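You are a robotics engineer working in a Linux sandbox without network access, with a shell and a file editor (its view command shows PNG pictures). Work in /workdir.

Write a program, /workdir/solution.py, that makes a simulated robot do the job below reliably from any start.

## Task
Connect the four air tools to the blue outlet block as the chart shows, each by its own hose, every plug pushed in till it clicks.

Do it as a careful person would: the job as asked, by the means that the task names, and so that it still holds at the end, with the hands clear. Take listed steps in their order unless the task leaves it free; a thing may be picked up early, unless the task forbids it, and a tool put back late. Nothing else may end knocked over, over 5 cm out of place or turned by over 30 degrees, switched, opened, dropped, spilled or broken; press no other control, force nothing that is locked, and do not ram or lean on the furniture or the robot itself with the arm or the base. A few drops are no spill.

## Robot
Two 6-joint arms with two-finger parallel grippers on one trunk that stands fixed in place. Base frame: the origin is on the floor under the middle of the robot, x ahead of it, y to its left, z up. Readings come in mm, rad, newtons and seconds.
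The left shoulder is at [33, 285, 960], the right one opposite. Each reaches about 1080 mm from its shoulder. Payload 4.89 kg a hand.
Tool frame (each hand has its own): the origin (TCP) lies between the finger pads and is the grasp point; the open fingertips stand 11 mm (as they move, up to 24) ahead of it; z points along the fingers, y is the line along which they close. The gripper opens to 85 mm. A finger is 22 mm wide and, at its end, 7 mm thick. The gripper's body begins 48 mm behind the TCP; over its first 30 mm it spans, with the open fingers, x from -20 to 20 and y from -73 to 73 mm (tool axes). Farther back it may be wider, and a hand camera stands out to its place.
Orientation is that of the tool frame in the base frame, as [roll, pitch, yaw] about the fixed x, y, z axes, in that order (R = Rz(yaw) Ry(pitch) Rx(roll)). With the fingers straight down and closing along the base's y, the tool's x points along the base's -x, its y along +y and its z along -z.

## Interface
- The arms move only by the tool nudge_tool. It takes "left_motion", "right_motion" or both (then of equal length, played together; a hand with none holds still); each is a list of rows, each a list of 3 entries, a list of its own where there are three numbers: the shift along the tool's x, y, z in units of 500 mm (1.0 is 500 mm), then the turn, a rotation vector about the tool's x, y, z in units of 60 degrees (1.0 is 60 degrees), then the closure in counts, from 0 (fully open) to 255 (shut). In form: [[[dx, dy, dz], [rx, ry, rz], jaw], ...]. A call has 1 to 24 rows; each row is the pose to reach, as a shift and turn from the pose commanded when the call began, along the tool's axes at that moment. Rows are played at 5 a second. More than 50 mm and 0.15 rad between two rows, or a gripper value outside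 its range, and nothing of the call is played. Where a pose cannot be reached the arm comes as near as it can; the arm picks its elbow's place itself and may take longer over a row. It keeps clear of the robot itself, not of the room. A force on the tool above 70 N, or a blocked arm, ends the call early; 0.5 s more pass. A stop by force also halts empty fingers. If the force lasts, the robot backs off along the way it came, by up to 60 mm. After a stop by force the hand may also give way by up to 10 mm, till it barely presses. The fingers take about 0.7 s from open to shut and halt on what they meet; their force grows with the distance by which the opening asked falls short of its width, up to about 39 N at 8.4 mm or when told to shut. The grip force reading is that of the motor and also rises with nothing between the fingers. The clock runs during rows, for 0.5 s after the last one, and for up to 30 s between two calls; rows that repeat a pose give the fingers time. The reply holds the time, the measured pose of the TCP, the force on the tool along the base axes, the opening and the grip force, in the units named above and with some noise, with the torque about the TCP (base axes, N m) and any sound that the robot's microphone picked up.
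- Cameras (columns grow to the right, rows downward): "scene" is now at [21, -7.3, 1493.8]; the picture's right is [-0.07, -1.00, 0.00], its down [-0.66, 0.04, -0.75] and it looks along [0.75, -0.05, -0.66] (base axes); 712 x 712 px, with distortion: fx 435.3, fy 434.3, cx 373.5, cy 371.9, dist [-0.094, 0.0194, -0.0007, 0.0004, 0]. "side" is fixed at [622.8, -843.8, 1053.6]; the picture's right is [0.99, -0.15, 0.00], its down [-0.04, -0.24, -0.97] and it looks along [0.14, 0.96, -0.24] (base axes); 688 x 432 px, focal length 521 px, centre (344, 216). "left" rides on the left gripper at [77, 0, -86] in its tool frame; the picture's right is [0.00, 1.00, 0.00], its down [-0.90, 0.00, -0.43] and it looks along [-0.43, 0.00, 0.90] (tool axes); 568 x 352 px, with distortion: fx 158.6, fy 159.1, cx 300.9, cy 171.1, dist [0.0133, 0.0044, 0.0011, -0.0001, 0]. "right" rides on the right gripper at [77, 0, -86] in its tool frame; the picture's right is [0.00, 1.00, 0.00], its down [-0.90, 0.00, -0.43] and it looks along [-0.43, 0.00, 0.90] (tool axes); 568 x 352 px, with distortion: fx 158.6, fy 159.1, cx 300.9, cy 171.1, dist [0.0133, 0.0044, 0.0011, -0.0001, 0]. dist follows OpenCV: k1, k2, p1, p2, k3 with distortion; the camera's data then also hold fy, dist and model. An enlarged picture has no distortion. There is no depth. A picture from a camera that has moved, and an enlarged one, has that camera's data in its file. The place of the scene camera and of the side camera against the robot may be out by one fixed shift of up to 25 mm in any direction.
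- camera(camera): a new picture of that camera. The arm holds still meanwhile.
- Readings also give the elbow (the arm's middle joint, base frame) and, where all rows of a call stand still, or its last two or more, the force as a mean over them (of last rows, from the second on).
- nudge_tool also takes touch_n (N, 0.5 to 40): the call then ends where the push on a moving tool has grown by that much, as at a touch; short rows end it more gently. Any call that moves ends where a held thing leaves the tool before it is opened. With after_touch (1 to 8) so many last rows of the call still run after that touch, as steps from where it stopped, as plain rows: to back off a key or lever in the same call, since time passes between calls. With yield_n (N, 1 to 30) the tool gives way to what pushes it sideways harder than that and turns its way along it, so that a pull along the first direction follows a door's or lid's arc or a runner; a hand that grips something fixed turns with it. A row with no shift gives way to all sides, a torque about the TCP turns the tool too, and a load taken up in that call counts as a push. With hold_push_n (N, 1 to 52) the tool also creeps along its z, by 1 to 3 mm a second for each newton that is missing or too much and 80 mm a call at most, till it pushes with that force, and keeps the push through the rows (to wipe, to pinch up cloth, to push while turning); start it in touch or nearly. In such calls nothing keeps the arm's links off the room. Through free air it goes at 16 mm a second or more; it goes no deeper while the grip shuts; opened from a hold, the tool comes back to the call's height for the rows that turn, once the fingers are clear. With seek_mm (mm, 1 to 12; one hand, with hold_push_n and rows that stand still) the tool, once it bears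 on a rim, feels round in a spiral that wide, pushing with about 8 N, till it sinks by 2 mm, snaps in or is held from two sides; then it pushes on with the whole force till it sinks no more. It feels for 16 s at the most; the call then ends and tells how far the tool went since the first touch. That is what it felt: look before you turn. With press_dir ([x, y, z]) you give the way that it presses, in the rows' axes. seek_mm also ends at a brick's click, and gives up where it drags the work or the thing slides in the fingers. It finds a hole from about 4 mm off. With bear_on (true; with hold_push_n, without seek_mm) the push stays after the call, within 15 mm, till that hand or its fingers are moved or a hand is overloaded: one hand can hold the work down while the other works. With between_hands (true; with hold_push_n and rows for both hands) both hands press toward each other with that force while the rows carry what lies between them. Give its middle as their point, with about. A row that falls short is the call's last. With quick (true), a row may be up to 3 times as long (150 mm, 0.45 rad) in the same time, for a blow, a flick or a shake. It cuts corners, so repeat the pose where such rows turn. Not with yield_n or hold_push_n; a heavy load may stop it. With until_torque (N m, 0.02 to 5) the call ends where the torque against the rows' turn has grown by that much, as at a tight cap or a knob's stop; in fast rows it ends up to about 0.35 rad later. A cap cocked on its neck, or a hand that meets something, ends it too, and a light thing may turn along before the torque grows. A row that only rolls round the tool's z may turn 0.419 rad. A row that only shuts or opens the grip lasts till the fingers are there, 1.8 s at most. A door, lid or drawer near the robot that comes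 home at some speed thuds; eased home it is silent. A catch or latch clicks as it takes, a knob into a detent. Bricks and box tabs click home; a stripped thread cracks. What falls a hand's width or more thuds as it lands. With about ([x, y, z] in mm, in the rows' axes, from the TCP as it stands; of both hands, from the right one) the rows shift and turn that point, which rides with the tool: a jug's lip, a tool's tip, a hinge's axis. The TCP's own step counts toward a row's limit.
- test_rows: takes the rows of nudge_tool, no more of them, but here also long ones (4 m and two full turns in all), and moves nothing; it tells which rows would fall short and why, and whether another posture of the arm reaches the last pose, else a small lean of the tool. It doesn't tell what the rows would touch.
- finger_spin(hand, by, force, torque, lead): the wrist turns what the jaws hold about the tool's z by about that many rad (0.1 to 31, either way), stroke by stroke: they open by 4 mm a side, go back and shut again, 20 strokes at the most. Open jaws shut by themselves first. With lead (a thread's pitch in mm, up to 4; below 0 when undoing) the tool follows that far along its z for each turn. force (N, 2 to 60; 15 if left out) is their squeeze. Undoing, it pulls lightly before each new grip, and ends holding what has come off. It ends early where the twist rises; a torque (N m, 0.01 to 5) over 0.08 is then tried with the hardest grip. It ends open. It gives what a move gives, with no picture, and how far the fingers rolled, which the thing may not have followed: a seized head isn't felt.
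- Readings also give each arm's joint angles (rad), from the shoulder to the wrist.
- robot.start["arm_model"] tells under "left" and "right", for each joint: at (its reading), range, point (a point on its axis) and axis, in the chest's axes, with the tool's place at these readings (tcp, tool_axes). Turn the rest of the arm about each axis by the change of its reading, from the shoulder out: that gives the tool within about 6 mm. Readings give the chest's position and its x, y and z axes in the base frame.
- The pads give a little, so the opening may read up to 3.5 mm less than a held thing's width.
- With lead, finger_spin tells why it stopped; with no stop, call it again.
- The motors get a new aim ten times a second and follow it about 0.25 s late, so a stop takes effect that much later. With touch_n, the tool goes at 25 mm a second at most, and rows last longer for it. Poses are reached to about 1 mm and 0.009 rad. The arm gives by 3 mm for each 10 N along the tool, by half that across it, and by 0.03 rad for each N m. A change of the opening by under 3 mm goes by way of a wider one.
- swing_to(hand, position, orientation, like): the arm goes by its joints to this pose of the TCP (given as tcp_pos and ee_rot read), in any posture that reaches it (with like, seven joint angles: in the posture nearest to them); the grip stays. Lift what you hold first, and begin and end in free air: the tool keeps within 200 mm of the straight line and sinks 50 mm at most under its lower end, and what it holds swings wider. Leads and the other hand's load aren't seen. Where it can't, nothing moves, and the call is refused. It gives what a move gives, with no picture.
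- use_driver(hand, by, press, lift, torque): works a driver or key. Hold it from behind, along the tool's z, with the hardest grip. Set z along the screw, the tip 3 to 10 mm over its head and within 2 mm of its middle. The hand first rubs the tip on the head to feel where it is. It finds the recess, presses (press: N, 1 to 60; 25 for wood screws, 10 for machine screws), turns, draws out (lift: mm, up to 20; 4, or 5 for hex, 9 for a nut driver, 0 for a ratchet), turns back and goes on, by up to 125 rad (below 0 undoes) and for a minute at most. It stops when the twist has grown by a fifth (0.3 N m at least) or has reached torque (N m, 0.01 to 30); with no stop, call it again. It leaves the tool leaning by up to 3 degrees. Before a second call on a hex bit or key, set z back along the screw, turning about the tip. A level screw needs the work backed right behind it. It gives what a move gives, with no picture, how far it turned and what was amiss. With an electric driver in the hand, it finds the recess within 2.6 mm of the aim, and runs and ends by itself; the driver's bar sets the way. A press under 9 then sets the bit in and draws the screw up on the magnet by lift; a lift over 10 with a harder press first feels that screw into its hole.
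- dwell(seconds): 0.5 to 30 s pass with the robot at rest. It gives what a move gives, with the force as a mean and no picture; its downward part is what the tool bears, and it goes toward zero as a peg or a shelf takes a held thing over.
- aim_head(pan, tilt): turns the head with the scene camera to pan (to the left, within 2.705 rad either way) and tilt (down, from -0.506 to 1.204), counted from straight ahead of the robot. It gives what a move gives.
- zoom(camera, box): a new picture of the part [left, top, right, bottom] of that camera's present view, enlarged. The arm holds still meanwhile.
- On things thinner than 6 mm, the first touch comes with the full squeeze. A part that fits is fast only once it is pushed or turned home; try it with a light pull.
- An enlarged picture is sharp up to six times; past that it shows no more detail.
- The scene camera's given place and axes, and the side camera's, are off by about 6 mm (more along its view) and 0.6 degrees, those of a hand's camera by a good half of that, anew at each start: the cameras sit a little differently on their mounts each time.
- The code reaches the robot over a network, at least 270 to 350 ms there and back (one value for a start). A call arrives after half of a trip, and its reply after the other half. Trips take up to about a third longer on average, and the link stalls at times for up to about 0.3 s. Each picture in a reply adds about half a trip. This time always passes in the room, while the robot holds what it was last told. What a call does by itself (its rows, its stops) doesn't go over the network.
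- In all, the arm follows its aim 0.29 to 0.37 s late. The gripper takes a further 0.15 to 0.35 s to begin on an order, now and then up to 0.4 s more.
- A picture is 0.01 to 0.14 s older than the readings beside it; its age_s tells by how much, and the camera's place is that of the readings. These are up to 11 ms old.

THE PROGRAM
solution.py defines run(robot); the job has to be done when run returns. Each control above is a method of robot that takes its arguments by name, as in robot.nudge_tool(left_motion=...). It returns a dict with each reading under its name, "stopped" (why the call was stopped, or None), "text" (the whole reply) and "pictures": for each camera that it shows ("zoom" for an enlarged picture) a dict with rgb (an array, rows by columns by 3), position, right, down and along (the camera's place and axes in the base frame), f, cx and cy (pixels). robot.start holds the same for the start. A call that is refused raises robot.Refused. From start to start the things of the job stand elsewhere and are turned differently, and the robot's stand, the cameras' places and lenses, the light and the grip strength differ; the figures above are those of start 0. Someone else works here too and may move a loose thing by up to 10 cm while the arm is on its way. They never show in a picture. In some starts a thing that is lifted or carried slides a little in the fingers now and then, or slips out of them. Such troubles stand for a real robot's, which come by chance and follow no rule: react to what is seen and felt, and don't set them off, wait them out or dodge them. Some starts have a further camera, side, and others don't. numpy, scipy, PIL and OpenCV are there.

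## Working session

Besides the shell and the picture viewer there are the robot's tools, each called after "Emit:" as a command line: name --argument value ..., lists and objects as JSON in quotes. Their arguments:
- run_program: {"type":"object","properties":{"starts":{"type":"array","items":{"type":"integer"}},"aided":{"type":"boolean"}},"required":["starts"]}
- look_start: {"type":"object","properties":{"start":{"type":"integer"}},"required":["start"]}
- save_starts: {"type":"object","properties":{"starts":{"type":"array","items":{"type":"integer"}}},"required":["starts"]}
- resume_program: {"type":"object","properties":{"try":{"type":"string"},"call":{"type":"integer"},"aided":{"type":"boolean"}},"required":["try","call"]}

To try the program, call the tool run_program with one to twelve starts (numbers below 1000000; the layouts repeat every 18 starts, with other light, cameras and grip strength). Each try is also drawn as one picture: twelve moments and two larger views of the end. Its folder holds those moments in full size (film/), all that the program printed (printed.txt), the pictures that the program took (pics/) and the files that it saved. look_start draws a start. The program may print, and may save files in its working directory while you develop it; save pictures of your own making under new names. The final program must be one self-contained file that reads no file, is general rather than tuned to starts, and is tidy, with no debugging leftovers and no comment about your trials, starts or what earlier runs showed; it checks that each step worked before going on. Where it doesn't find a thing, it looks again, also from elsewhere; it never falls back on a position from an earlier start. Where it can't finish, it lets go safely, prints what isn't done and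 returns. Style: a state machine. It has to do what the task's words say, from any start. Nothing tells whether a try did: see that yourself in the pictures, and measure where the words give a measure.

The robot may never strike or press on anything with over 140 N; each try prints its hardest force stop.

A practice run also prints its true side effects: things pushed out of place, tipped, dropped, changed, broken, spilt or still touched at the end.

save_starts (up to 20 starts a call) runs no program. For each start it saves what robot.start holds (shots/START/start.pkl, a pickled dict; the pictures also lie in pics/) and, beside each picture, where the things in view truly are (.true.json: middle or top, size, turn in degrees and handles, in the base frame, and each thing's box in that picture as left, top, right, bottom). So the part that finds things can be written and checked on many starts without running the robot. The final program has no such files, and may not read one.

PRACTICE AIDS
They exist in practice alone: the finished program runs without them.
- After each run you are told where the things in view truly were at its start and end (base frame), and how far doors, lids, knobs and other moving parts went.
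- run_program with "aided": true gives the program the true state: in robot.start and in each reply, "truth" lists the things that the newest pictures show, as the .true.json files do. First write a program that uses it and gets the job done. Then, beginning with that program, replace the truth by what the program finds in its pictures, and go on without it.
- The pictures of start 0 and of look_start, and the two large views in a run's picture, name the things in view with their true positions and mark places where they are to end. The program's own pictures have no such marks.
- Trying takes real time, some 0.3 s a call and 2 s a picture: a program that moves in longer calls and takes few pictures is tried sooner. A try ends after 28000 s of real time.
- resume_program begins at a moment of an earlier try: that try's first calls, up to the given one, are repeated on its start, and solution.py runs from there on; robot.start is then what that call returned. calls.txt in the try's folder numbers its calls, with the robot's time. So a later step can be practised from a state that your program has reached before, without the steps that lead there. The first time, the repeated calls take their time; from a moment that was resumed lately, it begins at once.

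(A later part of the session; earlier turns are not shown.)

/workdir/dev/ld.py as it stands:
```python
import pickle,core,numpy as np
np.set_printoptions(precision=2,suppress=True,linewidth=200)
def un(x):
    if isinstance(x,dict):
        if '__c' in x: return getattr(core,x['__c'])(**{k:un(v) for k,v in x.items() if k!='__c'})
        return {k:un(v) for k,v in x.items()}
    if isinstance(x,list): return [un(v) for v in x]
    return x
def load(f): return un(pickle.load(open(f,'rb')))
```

Emit:
run_program --starts '[23,25,26,27,28,29,30,31,32,33,34,35]'

```text
start 23: the program ran to its end; ended at 624 s after 330 calls; force stops 0; side effects: none; picture: runs/013_start23/film.png
truly, at the start (base frame, mm): yellow air hose middle [788.0, 164.0, 744.0]; yellow plug middle [726.0, 395.0, 747.0], turned 170.0 degrees; yellow plug middle [877.0, -57.0, 748.0], turned -56.0 degrees; blue air hose middle [701.0, 54.0, 743.0]; blue plug middle [705.0, 294.0, 747.0], turned 30.0 degrees; blue plug middle [697.0, -186.0, 747.0], turned 101.0 degrees; red air hose middle [839.0, 11.0, 743.0]; red plug middle [840.0, 250.0, 747.0], turned -154.0 degrees; red plug middle [845.0, -228.0, 747.0], turned -154.0 degrees; green air hose middle [733.0, -13.0, 743.0]; green plug middle [753.0, 226.0, 747.0], turned 121.0 degrees; green plug middle [712.0, -252.0, 747.0], turned 120.0 degrees
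truly, at the end (base frame, mm): yellow air hose middle [759.0, 107.0, 760.0]; yellow plug middle [871.0, 220.0, 785.0], turned 34.0 degrees; yellow plug middle [871.0, -15.0, 784.0], turned -176.0 degrees; blue air hose middle [755.0, -64.0, 761.0]; blue plug middle [871.0, 35.0, 785.0], turned 7.0 degrees; blue plug middle [871.0, -165.0, 785.0], turned -137.0 degrees; red air hose middle [754.0, 183.0, 762.0]; red plug middle [871.0, 285.0, 785.0], turned -90.0 degrees; red plug middle [871.0, 85.0, 785.0], turned 157.0 degrees; green air hose middle [757.0, 15.0, 764.0]; green plug middle [871.0, 135.0, 785.0], turned 28.0 degrees; green plug middle [871.0, -100.0, 784.0], turned 154.0 degrees; clamp flange middle [848.0, -650.0, 861.0], turned -90.0 degrees; clogged brush middle [848.0, -650.0, 844.0], turned -90.0 degrees
clicked 8 tasks 15 setbacks {4: 1} moves {0: 2, 7: 1, 3: 1, 5: 2} real 886

start 25: the program ran to its end; ended at 786 s after 405 calls; force stops 0; side effects: none; picture: runs/013_start25/film.png
truly, at the start (base frame, mm): yellow air hose middle [783.0, -81.0, 744.0]; yellow plug middle [818.0, 155.0, 747.0], turned -99.0 degrees; yellow plug middle [758.0, -319.0, 747.0], turned 177.0 degrees; blue air hose middle [704.0, -6.0, 744.0]; blue plug middle [653.0, 227.0, 747.0], turned 13.0 degrees; blue plug middle [751.0, -240.0, 747.0], turned -170.0 degrees; red air hose middle [763.0, 169.0, 743.0]; red plug middle [698.0, 398.0, 747.0], turned -7.0 degrees; red plug middle [834.0, -60.0, 747.0], turned -110.0 degrees; green air hose middle [720.0, 95.0, 744.0]; green plug middle [761.0, 331.0, 747.0], turned -104.0 degrees; green plug middle [696.0, -144.0, 747.0], turned 16.0 degrees
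truly, at the end (base frame, mm): yellow air hose middle [737.0, 152.0, 751.0]; yellow plug middle [769.0, 382.0, 747.0], turned -4.0 degrees; yellow plug middle [820.0, -15.0, 784.0], turned -173.0 degrees; blue air hose middle [705.0, -66.0, 759.0]; blue plug middle [821.0, 35.0, 784.0], turned 52.0 degrees; blue plug middle [820.0, -165.0, 784.0], turned -153.0 degrees; red air hose middle [733.0, 266.0, 751.0]; red plug middle [731.0, 502.0, 739.0], turned -139.0 degrees; red plug middle [821.0, 85.0, 784.0], turned 92.0 degrees; green air hose middle [715.0, 53.0, 760.0]; green plug middle [739.0, 280.0, 748.0], turned -105.0 degrees; green plug middle [820.0, -101.0, 784.0], turned -108.0 degrees; clamp flange middle [798.0, -650.0, 861.0], turned -90.0 degrees; clogged brush middle [798.0, -650.0, 844.0], turned -90.0 degrees; scrap tray middle [838.0, -450.0, 755.0], turned -90.0 degrees
clicked 5 tasks 22 setbacks {2: 3} moves {6: 1, 7: 1, 1: 3, 3: 1, 0: 3, 2: 5} real 1088

start 26: the program ran to its end; ended at 819 s after 431 calls; force stops 0; side effects: none; picture: runs/013_start26/film.png
truly, at the start (base frame, mm): yellow air hose middle [760.0, 2.0, 744.0]; yellow plug middle [738.0, 240.0, 747.0], turned 174.0 degrees; yellow plug middle [782.0, -236.0, 747.0], turned -4.0 degrees; blue air hose middle [722.0, 163.0, 743.0]; blue plug middle [728.0, 402.0, 747.0], turned -13.0 degrees; blue plug middle [752.0, -70.0, 748.0], turned -68.0 degrees; red air hose middle [758.0, 43.0, 743.0]; red plug middle [776.0, 281.0, 747.0], turned -154.0 degrees; red plug middle [737.0, -195.0, 747.0], turned 175.0 degrees; green air hose middle [627.0, 87.0, 743.0]; green plug middle [613.0, 327.0, 747.0], turned 149.0 degrees; green plug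 middle [641.0, -152.0, 747.0], turned 139.0 degrees; air line chart middle [1006.0, 126.0, 873.0], turned -87.0 degrees
truly, at the end (base frame, mm): yellow air hose middle [659.0, 110.0, 765.0]; yellow plug middle [771.0, 220.0, 785.0], turned 89.0 degrees; yellow plug middle [771.0, -15.0, 784.0], turned 91.0 degrees; blue air hose middle [655.0, -62.0, 761.0]; blue plug middle [770.0, 34.0, 786.0], turned -93.0 degrees; blue plug middle [770.0, -165.0, 784.0], turned -91.0 degrees; red air hose middle [722.0, 83.0, 773.0]; red plug middle [787.0, 232.0, 748.0], turned -12.0 degrees; red plug middle [770.0, 84.0, 785.0], turned -132.0 degrees; green air hose middle [658.0, 6.0, 766.0]; green plug middle [771.0, 135.0, 785.0], turned -67.0 degrees; green plug middle [771.0, -100.0, 785.0], turned 131.0 degrees; clamp flange middle [748.0, -650.0, 861.0], turned -90.0 degrees; clogged brush middle [748.0, -650.0, 844.0], turned -90.0 degrees; scrap tray middle [788.0, -450.0, 755.0], turned -90.0 degrees
clicked 7 tasks 20 setbacks {4: 1, 3: 2} moves {1: 2, 6: 2, 7: 2, 3: 1, 0: 2} real 1210

start 27: the program ran to its end; ended at 647 s after 332 calls; force stops 0; side effects: none; picture: runs/013_start27/film.png
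truly, at the start (base frame, mm): yellow air hose middle [784.0, -83.0, 743.0]; yellow plug middle [800.0, 156.0, 747.0], turned 25.0 degrees; yellow plug middle [768.0, -322.0, 747.0], turned 55.0 degrees; blue air hose middle [646.0, 66.0, 743.0]; blue plug middle [645.0, 306.0, 747.0], turned 30.0 degrees; blue plug middle [647.0, -174.0, 747.0], turned 104.0 degrees; red air hose middle [744.0, 27.0, 743.0]; red plug middle [724.0, 263.0, 747.0], turned -9.0 degrees; red plug middle [753.0, -210.0, 747.0], turned -147.0 degrees; green air hose middle [711.0, -66.0, 744.0]; green plug middle [754.0, 166.0, 748.0], turned -112.0 degrees; green plug middle [709.0, -304.0, 747.0], turned 0.0 degrees
truly, at the end (base frame, mm): yellow air hose middle [709.0, 57.0, 760.0]; yellow plug middle [821.0, 170.0, 784.0], turned -16.0 degrees; yellow plug middle [821.0, -65.0, 785.0], turned 141.0 degrees; blue air hose middle [716.0, -82.0, 766.0]; blue plug middle [821.0, -15.0, 785.0], turned -61.0 degrees; blue plug middle [821.0, -215.0, 785.0], turned 130.0 degrees; red air hose middle [708.0, 121.0, 762.0]; red plug middle [821.0, 235.0, 784.0], turned -49.0 degrees; red plug middle [820.0, 34.0, 784.0], turned -178.0 degrees; green air hose middle [708.0, -36.0, 762.0]; green plug middle [821.0, 85.0, 785.0], turned -156.0 degrees; green plug middle [820.0, -150.0, 784.0], turned 123.0 degrees; clamp flange middle [798.0, -700.0, 861.0], turned -90.0 degrees; clogged brush middle [798.0, -700.0, 844.0], turned -90.0 degrees; scrap tray middle [838.0, -500.0, 755.0], turned -90.0 degrees
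clicked 8 tasks 15 setbacks {} moves {1: 2, 7: 1, 0: 1, 2: 3} real 928

start 28: the program ran to its end; ended at 756 s after 376 calls; force stops 0; side effects: none; picture: runs/013_start28/film.png
truly, at the start (base frame, mm): yellow air hose middle [749.0, -79.0, 744.0]; yellow plug middle [698.0, 152.0, 747.0], turned -71.0 degrees; yellow plug middle [804.0, -310.0, 747.0], turned -11.0 degrees; blue air hose middle [755.0, 24.0, 744.0]; blue plug middle [719.0, 259.0, 747.0], turned 177.0 degrees; blue plug middle [813.0, -207.0, 747.0], turned 12.0 degrees; red air hose middle [736.0, -92.0, 748.0]; red plug middle [761.0, 147.0, 747.0], turned -9.0 degrees; red plug middle [706.0, -330.0, 747.0], turned 174.0 degrees; green air hose middle [730.0, 54.0, 743.0]; green plug middle [777.0, 288.0, 747.0], turned -139.0 degrees; green plug middle [688.0, -181.0, 747.0], turned 157.0 degrees
truly, at the end (base frame, mm): yellow air hose middle [688.0, 26.0, 751.0]; yellow plug middle [680.0, 252.0, 747.0], turned -3.0 degrees; yellow plug middle [820.0, -115.0, 784.0], turned -145.0 degrees; blue air hose middle [718.0, -200.0, 752.0]; blue plug middle [821.0, -65.0, 784.0], turned 20.0 degrees; blue plug middle [776.0, -411.0, 747.0], turned -66.0 degrees; red air hose middle [775.0, 73.0, 751.0]; red plug middle [778.0, 309.0, 747.0], turned -62.0 degrees; red plug middle [696.0, -139.0, 750.0], turned 54.0 degrees; green air hose middle [726.0, -133.0, 752.0]; green plug middle [821.0, 35.0, 785.0], turned -45.0 degrees; green plug middle [731.0, -366.0, 747.0], turned 160.0 degrees; clamp flange middle [798.0, -750.0, 861.0], turned -90.0 degrees; scrap tray middle [838.0, -550.0, 755.0], turned -90.0 degrees; clogged brush middle [798.0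, -750.0, 844.0], turned -90.0 degrees
clicked 3 tasks 22 setbacks {4: 1, 3: 1} moves {1: 1, 7: 3, 0: 3, 6: 1, 3: 5, 4: 2, 2: 2} real 1052

start 29: the program ran to its end; ended at 487 s after 253 calls; force stops 0; side effects: none; picture: runs/013_start29/film.png
truly, at the start (base frame, mm): yellow air hose middle [702.0, 192.0, 743.0]; yellow plug middle [717.0, 431.0, 747.0], turned 64.0 degrees; yellow plug middle [703.0, -47.0, 747.0], turned 115.0 degrees; blue air hose middle [667.0, -4.0, 743.0]; blue plug middle [661.0, 235.0, 747.0], turned 35.0 degrees; blue plug middle [673.0, -244.0, 747.0], turned 102.0 degrees; red air hose middle [719.0, 82.0, 744.0]; red plug middle [660.0, 312.0, 747.0], turned -65.0 degrees; red plug middle [744.0, -155.0, 747.0], turned 10.0 degrees; green air hose middle [615.0, 142.0, 743.0]; green plug middle [604.0, 382.0, 747.0], turned 149.0 degrees; green plug middle [627.0, -97.0, 747.0], turned 139.0 degrees
truly, at the end (base frame, mm): yellow air hose middle [658.0, 155.0, 760.0]; yellow plug middle [771.0, 270.0, 785.0], turned -44.0 degrees; yellow plug middle [771.0, 35.0, 784.0], turned -175.0 degrees; blue air hose middle [659.0, 3.0, 760.0]; blue plug middle [771.0, 85.0, 784.0], turned 31.0 degrees; blue plug middle [771.0, -115.0, 784.0], turned -168.0 degrees; red air hose middle [665.0, 201.0, 767.0]; red plug middle [771.0, 335.0, 784.0], turned 4.0 degrees; red plug middle [771.0, 134.0, 785.0], turned 145.0 degrees; green air hose middle [658.0, 67.0, 762.0]; green plug middle [771.0, 185.0, 784.0], turned 2.0 degrees; green plug middle [771.0, -50.0, 785.0], turned -135.0 degrees; clamp flange middle [748.0, -600.0, 861.0], turned -90.0 degrees; clogged brush middle [748.0, -600.0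, 844.0], turned -90.0 degrees; scrap tray middle [788.0, -400.0, 755.0], turned -90.0 degrees
clicked 8 tasks 10 setbacks {} moves {6: 1, 0: 1} real 681

start 30: the program ran to its end; ended at 573 s after 297 calls; force stops 0; side effects: none; picture: runs/013_start30/film.png
truly, at the start (base frame, mm): yellow air hose middle [773.0, -7.0, 746.0]; yellow plug middle [743.0, 231.0, 747.0], turned 2.0 degrees; yellow plug middle [804.0, -244.0, 747.0], turned -174.0 degrees; blue air hose middle [661.0, 7.0, 747.0]; blue plug middle [636.0, 245.0, 747.0], turned 4.0 degrees; blue plug middle [696.0, -230.0, 747.0], turned -166.0 degrees; red air hose middle [791.0, 75.0, 743.0]; red plug middle [834.0, 310.0, 747.0], turned -59.0 degrees; red plug middle [744.0, -159.0, 747.0], turned -167.0 degrees; green air hose middle [676.0, -13.0, 743.0]; green plug middle [691.0, 225.0, 747.0], turned -176.0 degrees; green plug middle [653.0, -251.0, 747.0], turned 165.0 degrees
truly, at the end (base frame, mm): yellow air hose middle [707.0, 100.0, 762.0]; yellow plug middle [821.0, 220.0, 784.0], turned -89.0 degrees; yellow plug middle [821.0, -15.0, 785.0], turned -91.0 degrees; blue air hose middle [703.0, -65.0, 763.0]; blue plug middle [821.0, 35.0, 785.0], turned -91.0 degrees; blue plug middle [821.0, -165.0, 785.0], turned -89.0 degrees; red air hose middle [705.0, 183.0, 761.0]; red plug middle [821.0, 285.0, 785.0], turned -51.0 degrees; red plug middle [821.0, 85.0, 785.0], turned -178.0 degrees; green air hose middle [707.0, 16.0, 765.0]; green plug middle [821.0, 135.0, 784.0], turned 13.0 degrees; green plug middle [821.0, -100.0, 785.0], turned 153.0 degrees; clamp flange middle [798.0, -650.0, 861.0], turned -90.0 degrees; clogged brush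 middle [798.0, -650.0, 844.0], turned -90.0 degrees; scrap tray middle [838.0, -450.0, 755.0], turned -90.0 degrees
clicked 8 tasks 13 setbacks {} moves {0: 3, 7: 1, 1: 1} real 772

start 31: the program ran to its end; ended at 624 s after 335 calls; force stops 1, the hardest at 70 N; side effects: none; picture: runs/013_start31/film.png
truly, at the start (base frame, mm): yellow air hose middle [810.0, -67.0, 743.0]; yellow plug middle [809.0, 173.0, 747.0], turned 28.0 degrees; yellow plug middle [810.0, -307.0, 747.0], turned 57.0 degrees; blue air hose middle [652.0, -56.0, 743.0]; blue plug middle [643.0, 183.0, 747.0], turned 32.0 degrees; blue plug middle [661.0, -296.0, 747.0], turned 106.0 degrees; red air hose middle [778.0, 88.0, 743.0]; red plug middle [764.0, 327.0, 747.0], turned 122.0 degrees; red plug middle [793.0, -151.0, 747.0], turned 128.0 degrees; green air hose middle [697.0, -63.0, 743.0]; green plug middle [690.0, 177.0, 747.0], turned 147.0 degrees; green plug middle [703.0, -302.0, 747.0], turned 137.0 degrees; scrap tray middle [838.0, -500.0, 755.0], turned -90.0 degrees
truly, at the end (base frame, mm): yellow air hose middle [707.0, 52.0, 761.0]; yellow plug middle [821.0, 170.0, 784.0], turned -89.0 degrees; yellow plug middle [820.0, -65.0, 784.0], turned -91.0 degrees; blue air hose middle [704.0, -114.0, 761.0]; blue plug middle [820.0, -16.0, 785.0], turned -93.0 degrees; blue plug middle [820.0, -215.0, 784.0], turned -139.0 degrees; red air hose middle [705.0, 131.0, 761.0]; red plug middle [821.0, 235.0, 784.0], turned 28.0 degrees; red plug middle [821.0, 35.0, 784.0], turned -158.0 degrees; green air hose middle [708.0, -35.0, 762.0]; green plug middle [821.0, 85.0, 784.0], turned 41.0 degrees; green plug middle [820.0, -150.0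, 784.0], turned -141.0 degrees; clamp flange middle [798.0, -700.0, 861.0], turned -90.0 degrees; clogged brush middle [798.0, -700.0, 844.0], turned -90.0 degrees; scrap tray middle [838.0, -500.0, 755.0], turned -90.0 degrees
clicked 8 tasks 15 setbacks {} moves {7: 1, 3: 2, 1: 2, 0: 1, 2: 1} real 900

start 32: the program ran to its end; ended at 639 s after 334 calls; force stops 0; side effects: none; picture: runs/013_start32/film.png
truly, at the start (base frame, mm): yellow air hose middle [808.0, -35.0, 743.0]; yellow plug middle [775.0, 202.0, 747.0], turned 36.0 degrees; yellow plug middle [842.0, -273.0, 747.0], turned 65.0 degrees; blue air hose middle [747.0, 39.0, 743.0]; blue plug middle [755.0, 279.0, 747.0], turned 28.0 degrees; blue plug middle [740.0, -201.0, 747.0], turned 102.0 degrees; red air hose middle [854.0, 56.0, 743.0]; red plug middle [869.0, 295.0, 747.0], turned 115.0 degrees; red plug middle [839.0, -184.0, 747.0], turned 121.0 degrees; green air hose middle [709.0, 40.0, 743.0]; green plug middle [722.0, 280.0, 747.0], turned 143.0 degrees; green plug middle [697.0, -199.0, 747.0], turned 133.0 degrees
truly, at the end (base frame, mm): yellow air hose middle [758.0, 153.0, 762.0]; yellow plug middle [871.0, 270.0, 785.0], turned -86.0 degrees; yellow plug middle [871.0, 35.0, 785.0], turned -142.0 degrees; blue air hose middle [755.0, -12.0, 762.0]; blue plug middle [871.0, 85.0, 785.0], turned 5.0 degrees; blue plug middle [871.0, -115.0, 785.0], turned 160.0 degrees; red air hose middle [755.0, 239.0, 760.0]; red plug middle [871.0, 335.0, 784.0], turned -53.0 degrees; red plug middle [871.0, 135.0, 785.0], turned 95.0 degrees; green air hose middle [758.0, 65.0, 762.0]; green plug middle [871.0, 185.0, 785.0], turned -26.0 degrees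; green plug middle [870.0, -50.0, 784.0], turned -154.0 degrees; clamp flange middle [848.0, -600.0, 861.0], turned -90.0 degrees; clogged brush middle [848.0, -600.0, 844.0], turned -90.0 degrees
clicked 8 tasks 13 setbacks {} moves {0: 3, 7: 1, 1: 1} real 860

start 33: the program ran to its end; ended at 869 s after 416 calls; force stops 1, the hardest at 70 N; side effects: none; picture: runs/013_start33/film.png
truly, at the start (base frame, mm): yellow air hose middle [750.0, -26.0, 744.0]; yellow plug middle [771.0, 213.0, 748.0], turned -98.0 degrees; yellow plug middle [735.0, -265.0, 747.0], turned 73.0 degrees; blue air hose middle [639.0, -76.0, 743.0]; blue plug middle [585.0, 156.0, 747.0], turned 11.0 degrees; blue plug middle [698.0, -308.0, 747.0], turned 15.0 degrees; red air hose middle [762.0, 107.0, 743.0]; red plug middle [762.0, 346.0, 747.0], turned -113.0 degrees; red plug middle [762.0, -133.0, 747.0], turned -127.0 degrees; green air hose middle [644.0, 59.0, 748.0]; green plug middle [624.0, 298.0, 747.0], turned -173.0 degrees; green plug middle [655.0, -181.0, 747.0], turned -1.0 degrees; scrap tray middle [788.0, -450.0, 755.0], turned -90.0 degrees; clamp flange middle [748.0, -650.0, 861.0], turned -90.0 degrees; clogged brush middle [748.0, -650.0, 844.0], turned -90.0 degrees
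truly, at the end (base frame, mm): yellow air hose middle [661.0, 125.0, 755.0]; yellow plug middle [687.0, 349.0, 748.0], turned -43.0 degrees; yellow plug middle [771.0, -15.0, 785.0], turned 154.0 degrees; blue air hose middle [669.0, -27.0, 766.0]; blue plug middle [771.0, 35.0, 785.0], turned 44.0 degrees; blue plug middle [771.0, -165.0, 784.0], turned -147.0 degrees; red air hose middle [664.0, 193.0, 752.0]; red plug middle [736.0, 389.0, 748.0], turned -41.0 degrees; red plug middle [770.0, 84.0, 785.0], turned 65.0 degrees; green air hose middle [667.0, 45.0, 768.0]; green plug middle [771.0, 135.0, 784.0], turned -92.0 degrees; green plug middle [771.0, -100.0, 785.0], turned -90.0 degrees; clamp flange middle [748.0, -650.0, 861.0], turned -90.0 degrees; clogged brush middle [748.0, -650.0, 844.0], turned -90.0 degrees; scrap tray middle [788.0, -450.0, 755.0], turned -90.0 degrees
clicked 6 tasks 22 setbacks {3: 3, 2: 2, 1: 2} moves {0: 1, 1: 4, 6: 3, 3: 2, 2: 2} real 1197

start 34: the program ran to its end; ended at 635 s after 371 calls; force stops 0; side effects: al blue plug a on the floor; al blue plug b on the floor; al green plug a on the floor; al green plug b on the floor; picture: runs/013_start34/film.png
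truly, at the start (base frame, mm): yellow air hose middle [766.0, 139.0, 743.0]; yellow plug middle [766.0, 378.0, 747.0], turned 91.0 degrees; yellow plug middle [770.0, -101.0, 747.0], turned 4.0 degrees; blue air hose middle [695.0, 106.0, 746.0]; blue plug middle [697.0, 344.0, 747.0], turned 177.0 degrees; blue plug middle [757.0, -120.0, 747.0], turned 27.0 degrees; red air hose middle [866.0, 121.0, 743.0]; red plug middle [865.0, 361.0, 747.0], turned 118.0 degrees; red plug middle [867.0, -119.0, 747.0], turned 125.0 degrees; green air hose middle [711.0, 16.0, 746.0]; green plug middle [743.0, 254.0, 747.0], turned 173.0 degrees; green plug middle [692.0, -222.0, 747.0], turned -3.0 degrees
truly, at the end (base frame, mm): yellow air hose middle [758.0, 103.0, 763.0]; yellow plug middle [871.0, 220.0, 785.0], turned 38.0 degrees; yellow plug middle [871.0, -15.0, 785.0], turned -138.0 degrees; blue air hose middle [612.0, -165.0, 3.0]; blue plug middle [566.0, -309.0, 7.0], turned -83.0 degrees; blue plug middle [502.0, -203.0, 7.0], turned -154.0 degrees; red air hose middle [755.0, 186.0, 760.0]; red plug middle [871.0, 285.0, 784.0], turned 8.0 degrees; red plug middle [871.0, 85.0, 785.0], turned 140.0 degrees; green air hose middle [568.0, 267.0, 3.0]; green plug middle [451.0, 59.0, 7.0], turned 144.0 degrees; green plug middle [673.0, 483.0, 7.0], turned -70.0 degrees; clamp flange middle [848.0, -650.0, 861.0], turned -90.0 degrees; clogged brush middle [848.0, -650.0, 844.0], turned -90.0 degrees
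clicked 4 tasks 14 setbacks {3: 3} moves {7: 1, 0: 2, 3: 4} real 866

start 35: the program ran to its end; ended at 667 s after 337 calls; force stops 0; side effects: none; picture: runs/013_start35/film.png
truly, at the start (base frame, mm): yellow air hose middle [840.0, -103.0, 746.0]; yellow plug middle [842.0, 137.0, 747.0], turned -1.0 degrees; yellow plug middle [833.0, -343.0, 747.0], turned 179.0 degrees; blue air hose middle [692.0, -94.0, 743.0]; blue plug middle [685.0, 146.0, 747.0], turned 31.0 degrees; blue plug middle [700.0, -333.0, 747.0], turned 105.0 degrees; red air hose middle [816.0, 54.0, 746.0]; red plug middle [774.0, 290.0, 747.0], turned -160.0 degrees; red plug middle [865.0, -180.0, 747.0], turned -73.0 degrees; green air hose middle [778.0, 39.0, 743.0]; green plug middle [837.0, 271.0, 747.0], turned 159.0 degrees; green plug middle [727.0, -195.0, 747.0], turned 177.0 degrees
truly, at the end (base frame, mm): yellow air hose middle [757.0, 3.0, 763.0]; yellow plug middle [871.0, 120.0, 785.0], turned -89.0 degrees; yellow plug middle [870.0, -115.0, 785.0], turned -93.0 degrees; blue air hose middle [755.0, -162.0, 761.0]; blue plug middle [871.0, -65.0, 785.0], turned 85.0 degrees; blue plug middle [871.0, -265.0, 784.0], turned -172.0 degrees; red air hose middle [757.0, 87.0, 760.0]; red plug middle [871.0, 185.0, 785.0], turned 27.0 degrees; red plug middle [871.0, -15.0, 785.0], turned -150.0 degrees; green air hose middle [758.0, -81.0, 763.0]; green plug middle [871.0, 35.0, 785.0], turned -44.0 degrees; green plug middle [871.0, -200.0, 785.0], turned -93.0 degrees
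clicked 8 tasks 15 setbacks {2: 1} moves {6: 1, 7: 1, 1: 1, 3: 1, 0: 1, 2: 1} real 945
```

```bash
cd /workdir/dev; grep -E "TASK|>> The.*:|NOT|force on the tool was|exceed" ../runs/013_start34/log.txt | cut -c1-130 | head -30; python top.py 13.34:0:11 13.25:0:11
```

```text
   TASK blue 7 right tilt 0 boot [-130.9 -169.5   24. ] slide 17  RELOC to [-130.6 -353.    24. ]
   TASK red 0 left tilt 0 boot [-18.6 293.4  24. ]   RELOC to [-49.5 353.   24. ]
   TASK red 3 left tilt 0 hose [-46.1 253.7  24. ]   RELOC to [-26.2 273.8  24. ]
   TASK red 3 left tilt 0 hose [-24.9 256.9  24. ]   RELOC to [-64.9 256.7  24. ]
   TASK red 3 left tilt 0 hose [-37.5 115.6  24. ]   RELOC to [-57.6 135.5  24. ]
>> The red hose: the fingers landed on something.
   TASK red 3 left tilt 0 hose [-44.5 178.5  24. ]   RELOC to [-84.5 178.3  24. ]
   TASK red 3 left tilt 0 hose [-51.9  18.2  24. ]   RELOC to [-131.9   17.8   24. ]
   TASK red 3 left tilt 0 boot [-94.2 -82.9  24. ] slide -96  
>> The red hose: the fingers didn't close on it alone.
   TASK red 3 left tilt 6 boot [ -73.3 -136.2   25.1] slide -79  
>> The red hose: the fingers didn't close on it alone.
   TASK red 0 left tilt 0 boot [-74.6 266.   24. ]   RELOC to [-69.8 353.   24. ]
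   TASK yellow 1 left tilt 0 boot [-108.4  227.    24. ]   
   TASK red 3 left tilt 6 boot [ -48.  -109.2   25.1]   
   TASK yellow 5 right tilt 6 boot [ -80.1 -205.4   25.1]   
   TASK red 0 left tilt 0 boot [-59.3 395.1  24. ]   
>> The blue hose is NOT in couplers [4, 7].
>> The green hose is NOT in couplers [2, 6].
```

View /workdir/dev/a.png

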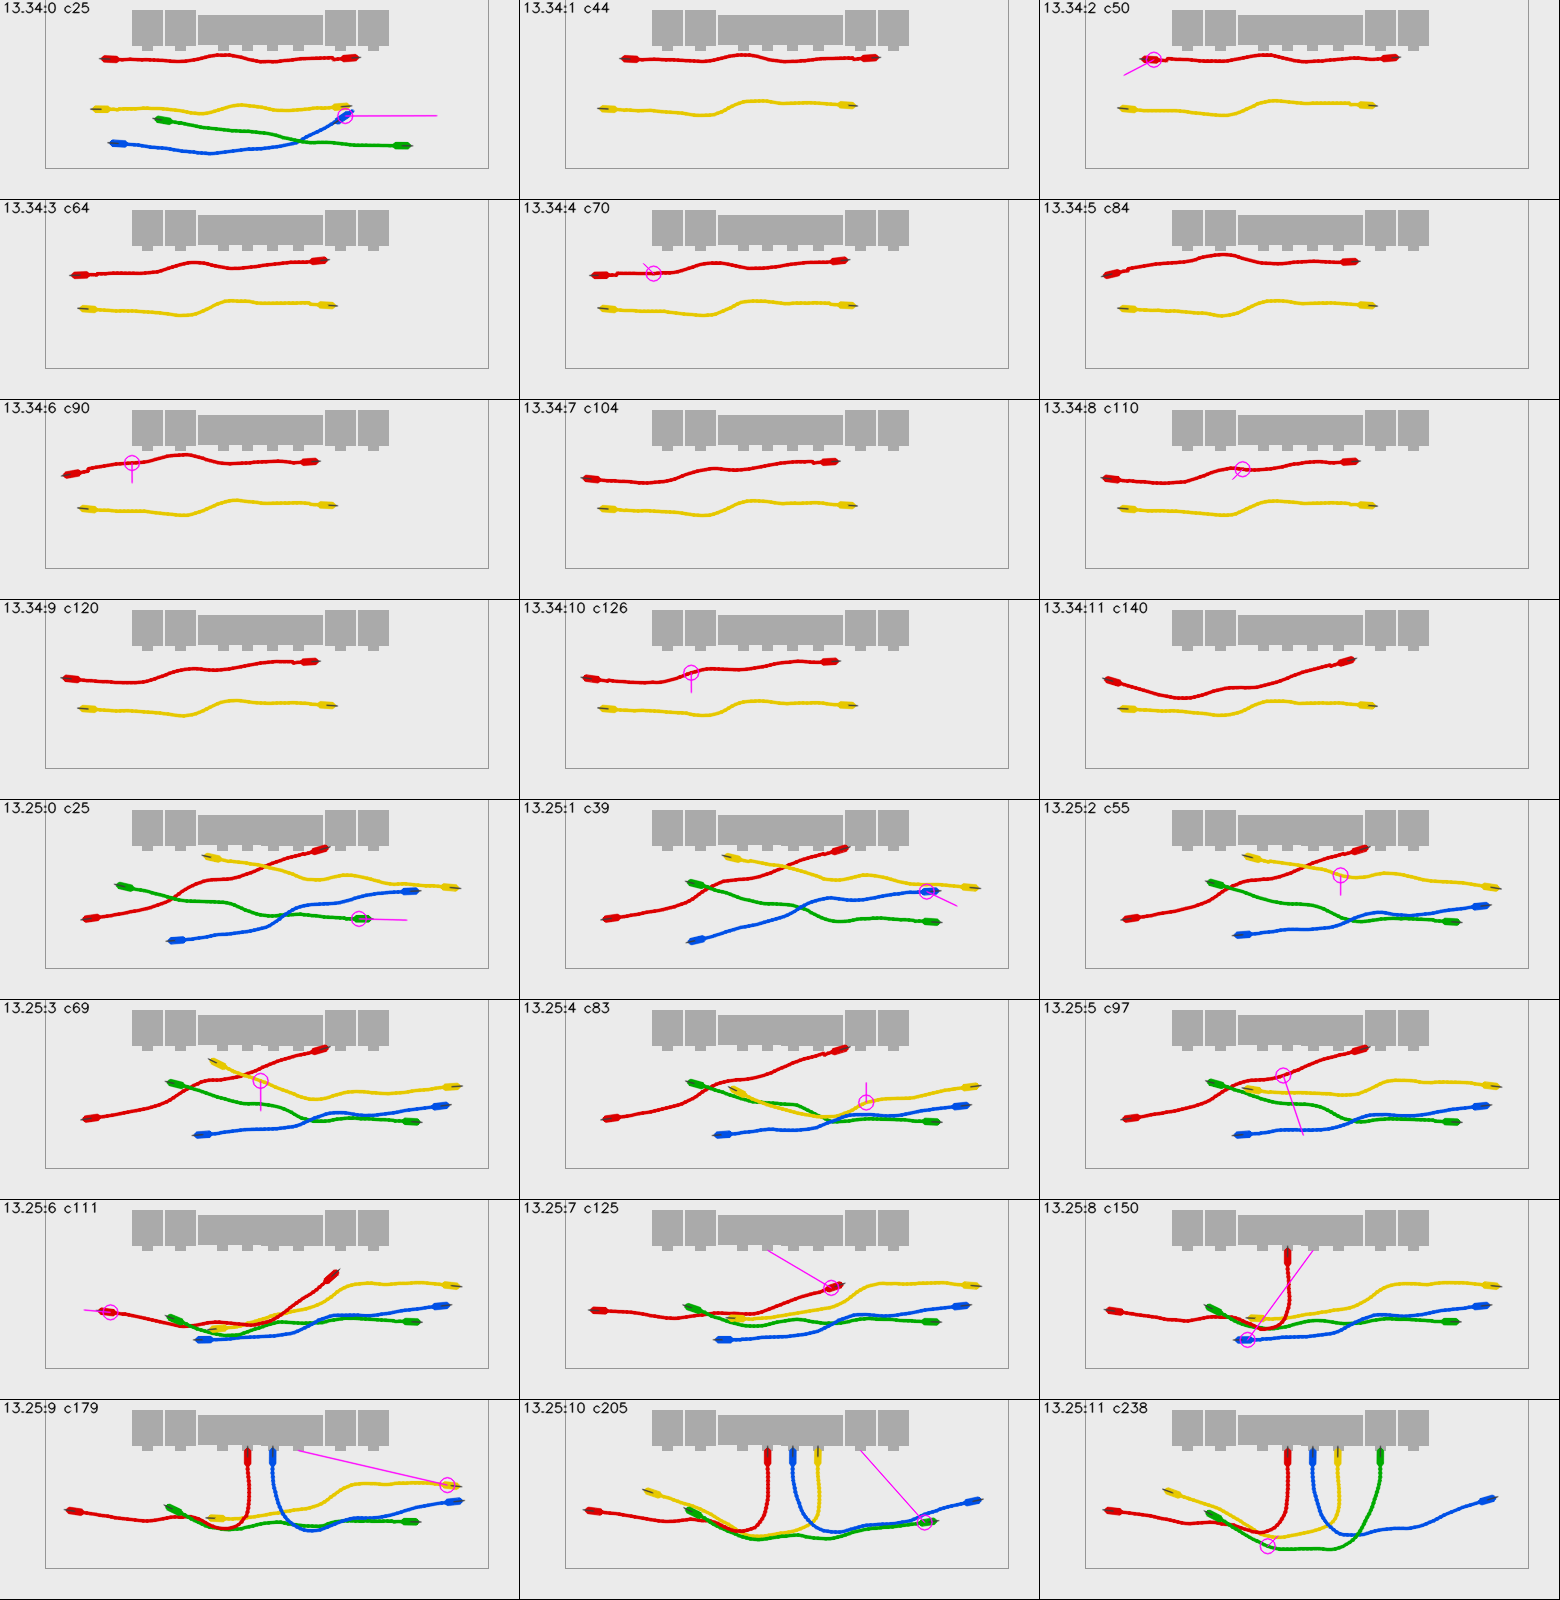

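```bash
cd /workdir/runs/013_start34; sed -n '/TASK blue 7/,/TASK red 0/p' log.txt | head -30 | cut -c1-200; ls film pics | head -60; sed -n 25,45p calls.txt | cut -c1-150
```

```text
   TASK blue 7 right tilt 0 boot [-130.9 -169.5   24. ] slide 17  RELOC to [-130.6 -353.    24. ]
-- approach c25 t26
   fit approach [-1.8  0.1  0. ] dyaw -0.01 dpitch -0.00 q 0.42
-- take c27 t34
   c28 t40 r 24  [742.1 -94.3 820.1] e [0.1 0.2 0.9] F [-0.2 -0.4 -0.6] gap 14.1   
   c29 t41 r 1  [742.2 -94.4 820. ] e [0.2 0.1 0.8] F [-0.2  0.1 -0.3] gap 14.1   
   c30 t45 r 13 {'touch_n': 8.0} [741.7 -94.  764.3] e [-0.3  0.5  2.6] F [-1.3 -0.1  6.5] gap 14.1   
   c31 t52 r 24 {'touch_n': 10.0} [ 752.6 -112.1  763.8] e [ 0.  -0.2 -3.3] F [-0.3  0.3 -0.5] gap 24.4   
   c32 t54 r 7 {'touch_n': 10.0} [ 751.8 -111.1  764. ] e [-0.1 -0.6 -3.1] F [ 0.1 -0.2  3. ] gap 24.4   
   c33 t55 r 2  [ 751.8 -111.1  764. ] e [-0.1 -0.6 -2.4] F [-0.3 -0.8  2.4] gap 24.4   
   c34 t57 r 3  [ 751.7 -111.1  764.3] e [-0.2 -0.6 -2.1] F [-0.  -0.3  2.9] gap 16.0   
   place [-7.4 -0.  16.4] grip 37.4
-- lay_down c34 t57
   c35 t63 r 24  [ 750.3 -238.1  826.1] e [-0.4 -0.  -3.1] F [-1.1  0.8 -0.3] gap 16.0  thud, thud 
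   c36 t66 r 8  [ 751.  -294.1  826.5] e [ 0.4 -1.7 -2.7] F [-0.1  0.5 -0.1] gap 15.6   
   c37 t69 r 13 {'touch_n': 6.0} [ 750.  -293.   764.3] e [-0.6 -0.6  0.1] F [-0.1 -0.3  0.7] gap 15.6 stopped in row 13 (right hand): the force on the tool change  
-- withdraw c37 t69
   c38 t72 r 10  [ 749.2 -293.2  862.5] e [-0.8 -0.3 -2.7] F [ 1.2 -0.2 -1.2] gap 23.3   
-- survey c38 t72
   c39 t76 l 12  [811.1 253.1 952.4] e [ 1.2 -1.6 -2. ] F [0.1 0.5 1.3] gap 85.2  thud, thud, thud, thud 
    yellow 62  [None, None] [-109.5 -132.4    7. ] y-94 q0.70 [-117.   344.4    7. ] y87 q0.70
    red 62  [None, None] [-17.1 300.2   7. ] y87 q0.76 [ -15.1 -178.6    7. ] y-87 q0.76
-- choose c44 t79
-- survey c44 t79
    yellow 62  [None, None] [-117.   344.4    7. ] y84 q0.69 [-109.5 -132.4    7. ] y-94 q0.68
    red 62  [None, None] [ -15.  -178.7    7. ] y-85 q0.74 [-18.2 300.3   7. ] y86 q0.73
-- choose c50 t86
   TASK red 0 left tilt 0 boot [-18.6 293.4  24. ]   RELOC to [-49.5 353.   24. ]
film:
00_0s.png
01_23s.png
02_63s.png
03_92s.png
04_120s.png
05_154s.png
06_209s.png
07_264s.png
08_328s.png
09_408s.png
10_537s.png
11_635s.png

pics:
000_left.json
000_left.png
000_right.json
000_right.png
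000_scene.json
000_scene.png
000_side.json
000_side.png
002_scene.json
002_scene.png
003_zoom.json
003_zoom.png
004_zoom.json
004_zoom.png
005_zoom.json
005_zoom.png
006_zoom.json
006_zoom.png
007_zoom.json
007_zoom.png
010_zoom.json
010_zoom.png
011_zoom.json
011_zoom.png
013_zoom.json
013_zoom.png
014_zoom.json
014_zoom.png
017_zoom.json
017_zoom.png
018_zoom.json
018_zoom.png
020_zoom.json
020_zoom.png
021_zoom.json
021_zoom.png
024_zoom.json
024_zoom.png
025_zoom.json
025_zoom.png
027_zoom.json
027_zoom.png
028_zoom.json
028_zoom.png
031_zoom.json
25 27.2 s zoom
26 34.1 s nudge_tool
27 34.4 s zoom
28 40.2 s nudge_tool
29 41.3 s nudge_tool
30 44.8 s nudge_tool
31 51.5 s nudge_tool
32 53.8 s nudge_tool
33 55.3 s nudge_tool
34 57.3 s nudge_tool
35 63.0 s nudge_tool
36 65.5 s nudge_tool
37 69.4 s nudge_tool
38 72.3 s nudge_tool
39 75.6 s nudge_tool
40 75.9 s zoom
41 76.3 s zoom
42 78.7 s nudge_tool
43 79.0 s zoom
44 79.5 s zoom
45 82.8 s nudge_tool
```

View /workdir/runs/013_start34/film.png

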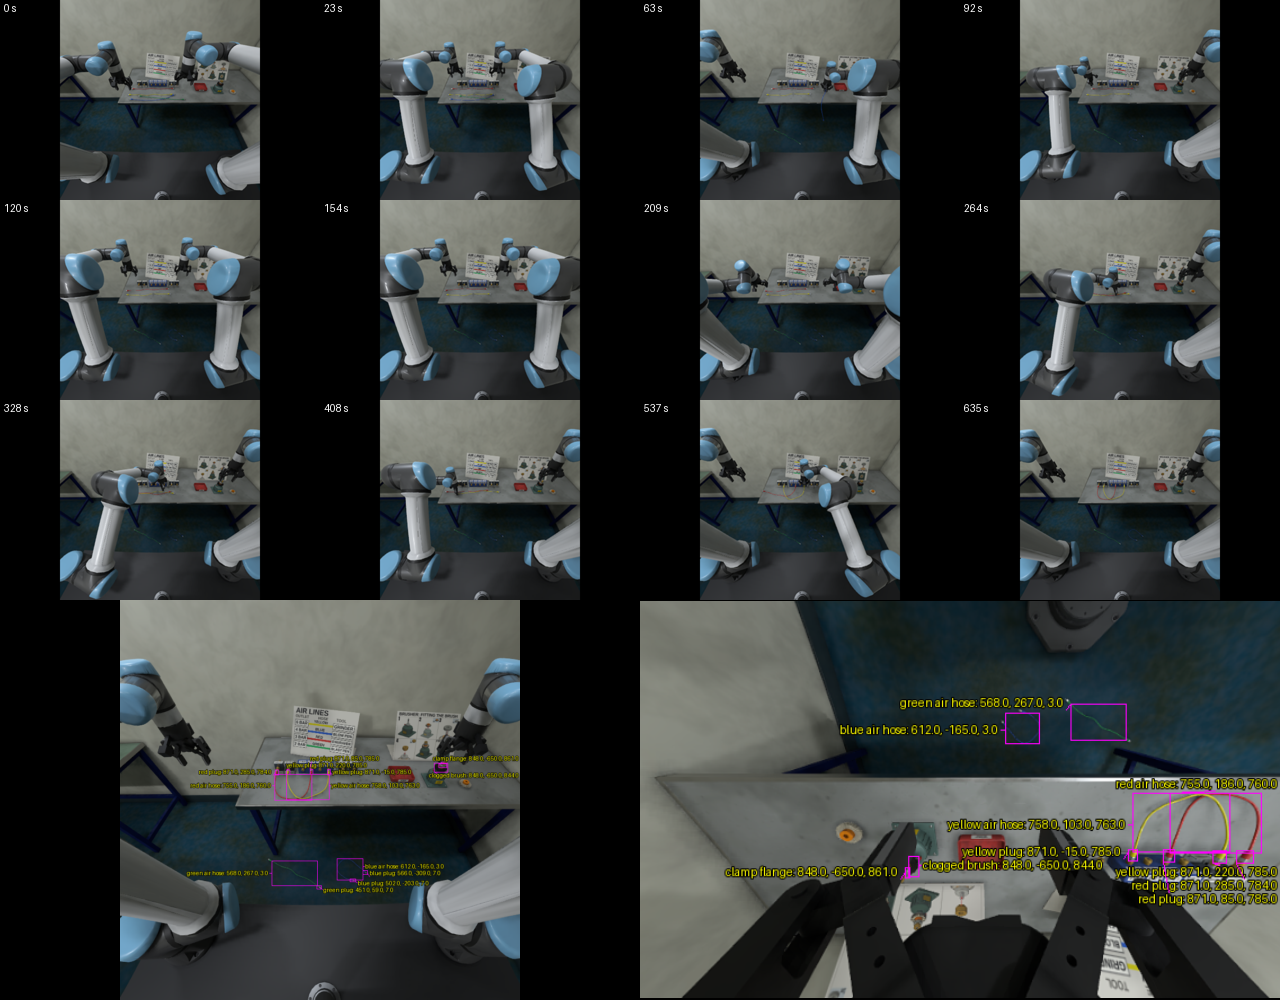

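```bash
cd /workdir/dev; for s in 25 26 28 33; do echo == $s; grep -E "TASK|>> The.*:|NOTW" ../runs/013_start$s/log.txt | cut -c1-110 | sed 's/tilt //; s/  */ /g; s/ TASK //' | awk '{printf "%s | ", $0} END {print ""}'; done; python top.py 13.28:0:14 13.25:12:20
```

```text
== 25
green 6 right 0 boot [-136.7 -197. 24. ] RELOC to [-139.2 -293. 24. ] | blue 7 right 0 boot [ -82.3 -292.4 24. ] slide -49 RELOC to [-110.9 -353.1 24. ] | yellow 1 right 0 hose [-49.8 -80.2 24. ] RELOC to [-89.8 -80.3 24. ] | yellow 1 left 0 hose [-60.8 -0.2 24. ] RELOC to [-120.8 -0.4 24. ] | yellow 1 right 0 hose [-104.1 -171.5 24. ] RELOC to [ -64.1 -171.4 24. ] | red 3 left 0 hose [-50. 34.5 24. ] RELOC to [-169.8 -5.9 24. ] | red 0 left 0 boot [-123.8 299.9 24. ] RELOC to [-119.1 353.1 24. ] | red 3 left 0 boot [ -74.8 -101.5 24. ]  | blue 4 left 0 boot [-178.7 105.6 24. ]  | yellow 5 right 0 boot [ -69.4 -373.8 24. ]  | green 6 right 0 boot [-144.1 -288.2 24. ] slide 33  | green 2 left 0 hose [-191.4 65.5 24. ] RELOC to [-171.4 45.6 24. ] | green 2 left 0 hose [-191.9 -2.8 24. ] RELOC to [-151.9 -2.7 24. ] | green 2 left 0 hose [-185.5 -21.8 24. ] RELOC to [-165.5 -41.7 24. ] | green 2 left 0 boot [-157.1 155.4 24. ] slide -92  | >> The green hose: the fingers didn't close on it alone. | red 0 left 0 boot [-131.3 409.4 24. ] RELOC to [-90.5 363. 24. ] | red 0 left 0 boot [-178.4 411. 24. ] RELOC to [-90.5 363. 24. ] | green 2 left 0 boot [-141.5 165.8 24. ] slide -85  | >> The green hose: the fingers didn't close on it alone. | green 2 left 0 hose [-157.9 72.8 24. ] RELOC to [-177.8 52.8 24. ] | green 2 left 0 boot [-122.5 189.4 24. ] slide -85  | >> The green hose: the fingers didn't close on it alone. | blue 7 right 0 boot [-101.2 -367.6 24. ]  | green 2 right 0 hose [-134.9 -67. 38.6]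 RELOC to [-114.8 -86.9 38.6] | 
== 26
yellow 1 left 0 hose [-40.5 121.5 24. ] RELOC to [-100.4 161.6 24. ] | green 6 right 0 boot [-142.1 -204.7 24. ] RELOC to [-140.4 -293. 24. ] | blue 7 left 0 hose [-56.3 -50.7 24. ] RELOC to [-136.4 -90.4 24. ] | blue 7 right 0 boot [-109.3 -167.3 24. ] RELOC to [-109.4 -353. 24. ] | red 3 right 0 hose [ -42.3 -191.1 24. ] RELOC to [ -62.4 -211.1 24. ] | red 3 right 0 boot [ -60.6 -267.4 24. ]  | blue 4 left 0 boot [-76.7 102.2 24. ] slide 33  | >> The blue hose: the plug didn't snap in. | blue 4 left 0 boot [-21.2 -24.7 60.3] INMOUTH  | yellow 1 left 0 boot [-121.2 161.9 24. ] RELOC to [-118.4 293.2 24. ] | red 3 left 0 boot [-20.7 24.7 61.4] INMOUTH  | >> The red hose: the fingers landed on something. | red 3 left 0 boot [-19.2 25.2 59.9] INMOUTH  | >> The red hose: the fingers landed on something. | red 3 left 0 hose [-46.7 25.1 59.8] INMOUTH  | green 2 left 0 boot [-164.1 171.2 24. ]  | yellow 5 right 0 boot [ -70.1 -162. 24. ]  | green 6 left 0 hose [-102.1 54.2 45. ] RELOC to [-82.1 34.1 45. ] | green 6 right 6 boot [-141.7 -298.3 25.1] slide -106  | blue 7 right 0 boot [-113.6 -376.1 24. ]  | yellow 1 left 0 boot [-123.7 298.9 24. ]  | red 0 left 0 hose [-120.9 -1.7 35.4] RELOC to [-100.8 18.3 35.4] | red 0 left 0 hose [-108.4 6.5 40.2] RELOC to [-88.5 -13.5 40.2] | 
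== 28
yellow 1 left 0 boot [-135.2 186.3 24. ] RELOC to [-148.5 293.2 24. ] | blue 7 right 0 hose [-47.8 -59.8 24. ] RELOC to [-147.7 -100.1 24. ] | blue 7 right 0 boot [ -69.7 -202. 24. ] slide 33 RELOC to [ -60.5 -353. 24. ] | red 0 left 0 boot [-79.8 160.4 24. ] slide 33 RELOC to [-31.1 363.1 24. ] | green 6 right 0 boot [-164.5 -138.3 24. ] RELOC to [-129.2 -293. 24. ] | red 3 left 0 hose [-87.2 47.4 24. ] RELOC to [-107.2 67.3 24. ] | red 3 left 0 hose [-81.4 205.4 25.8] RELOC to [-101.4 225.3 25.8] | red 3 left 0 hose [-103. 217.7 25.8] RELOC to [-123. 237.6 25.8] | red 0 left 0 boot [-28.4 402.3 24. ] RELOC to [-31.4 363.1 24. ] | red 0 left 0 boot [ -8.7 405.3 24. ] RELOC to [-31.4 363.1 24. ] | red 3 left 0 hose [-90.1 85.1 24. ] RELOC to [-110.2 105.1 24. ] | red 3 left 0 hose [-71.9 232.6 24. ] RELOC to [-91.9 252.6 24. ] | yellow 5 right 0 boot [-100. -176.6 24. ]  | blue 4 right 0 hose [-84. -95.2 24. ] RELOC to [-104. -115.3 24. ] | blue 4 right 0 hose [-109.2 -102.5 30.5] RELOC to [-129.2 -122.5 30.5] |  red 61 NOTWHOLE [None, None] [-37.4 394.5 7.1] y72 q0.81 [-127.7 -67.2 9. ] y-73 q0.33 |  red 61 NOTWHOLE [None, None] [-37.2 394.6 7.1] y72 q0.79 [-127.9 -67.7 9.5] y-75 q0.35 | blue 4 right 0 hose [-132.6 -75.7 36.9] RELOC to [-152.6 -95.8 36.9] | >> The blue hose: the fingers didn't close on it alone. | green 2 right 0 hose [-140.4 -153.2 24. ] RELOC to [-120.3 -173.2 24. ] | green 2 right 0 hose [-118. -195.1 24. ] RELOC to [ -78. -195. 24.] | blue 4 right 0 boot [-138.4 65.2 24. ] slide 33  | blue 7 right 0 boot [ -59.6 -412.5 24. ] RELOC to [ -61. -363.1 24. ] | green 2 left 0 boot [-104.6 148.2 24. ]  | red 3 right 0 boot [-133.6 -93.5 24. ] slide 75  | >> The red hose: the fingers met something on the bench. | 
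== 33
red 0 left 0 boot [-21.1 278.8 24. ] RELOC to [-49.6 353. 24. ] | yellow 1 right 0 hose [ -40.6 -185.3 24. ] RELOC to [ -80.6 -185.5 24. ] | yellow 1 left 0 hose [-51.2 -33.4 24. ] RELOC to [-170.7 -173.9 24. ] | yellow 1 left 0 boot [-73.6 -22.9 24. ] RELOC to [-89.4 293. 24. ] | green 6 left 0 hose [-93.9 15. 24. ] RELOC to [-74. 35.1 24. ] | green 6 left 0 hose [-107. 109.6 24. ] RELOC to [-147. 89.5 24. ] | green 6 right 0 boot [ -53.4 -125.3 24. ] slide -25 RELOC to [-140.3 -293. 24. ] | red 3 left 0 hose [-35.1 119. 24. ] RELOC to [-55.1 138.9 24. ] | >> The red hose: the fingers landed on something. | red 3 left 0 hose [-34.9 118.8 24. ] RELOC to [-55. 138.8 24. ] | >> The red hose: the fingers landed on something. | red 3 left 0 hose [-34.6 118.7 24. ] RELOC to [-54.6 138.6 24. ] | >> The red hose: the fingers landed on something. | red 3 left 0 hose [-41.1 182.2 24. ] RELOC to [-81.1 182. 24. ] | red 3 left 0 hose [-55. 17.3 24. ] RELOC to [-155. -3. 24.] | blue 4 left 0 boot [-197.9 89.3 24. ]  | red 3 left 0 boot [ -85.7 -109.9 24. ] slide 45  | yellow 5 right 0 boot [ -94.9 -169.7 24. ]  | green 2 left 0 boot [-134.7 168.3 24. ] slide 60  | >> The green hose: the plug has shifted in the fingers. | green 2 left 6 boot [-72.6 157.7 25.1] slide 33  | >> The green hose: the plug has shifted in the fingers. | green 2 left 0 boot [-150.4 168.2 24. ] slide 33  | green 6 right 0 boot [-146.7 -287.5 24. ] slide 60  | yellow 1 left 0 boot [-112. 208.1 24. ] slide -53  | >> The yellow hose: the fingers didn't close on it alone. | yellow 1 left 0 boot [-123.3 235.5 24. ] slide -45  | >> The yellow hose: the plug has shifted in the fingers. | blue 7 right 0 boot [-133.3 -256.6 24. ]  | 
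```

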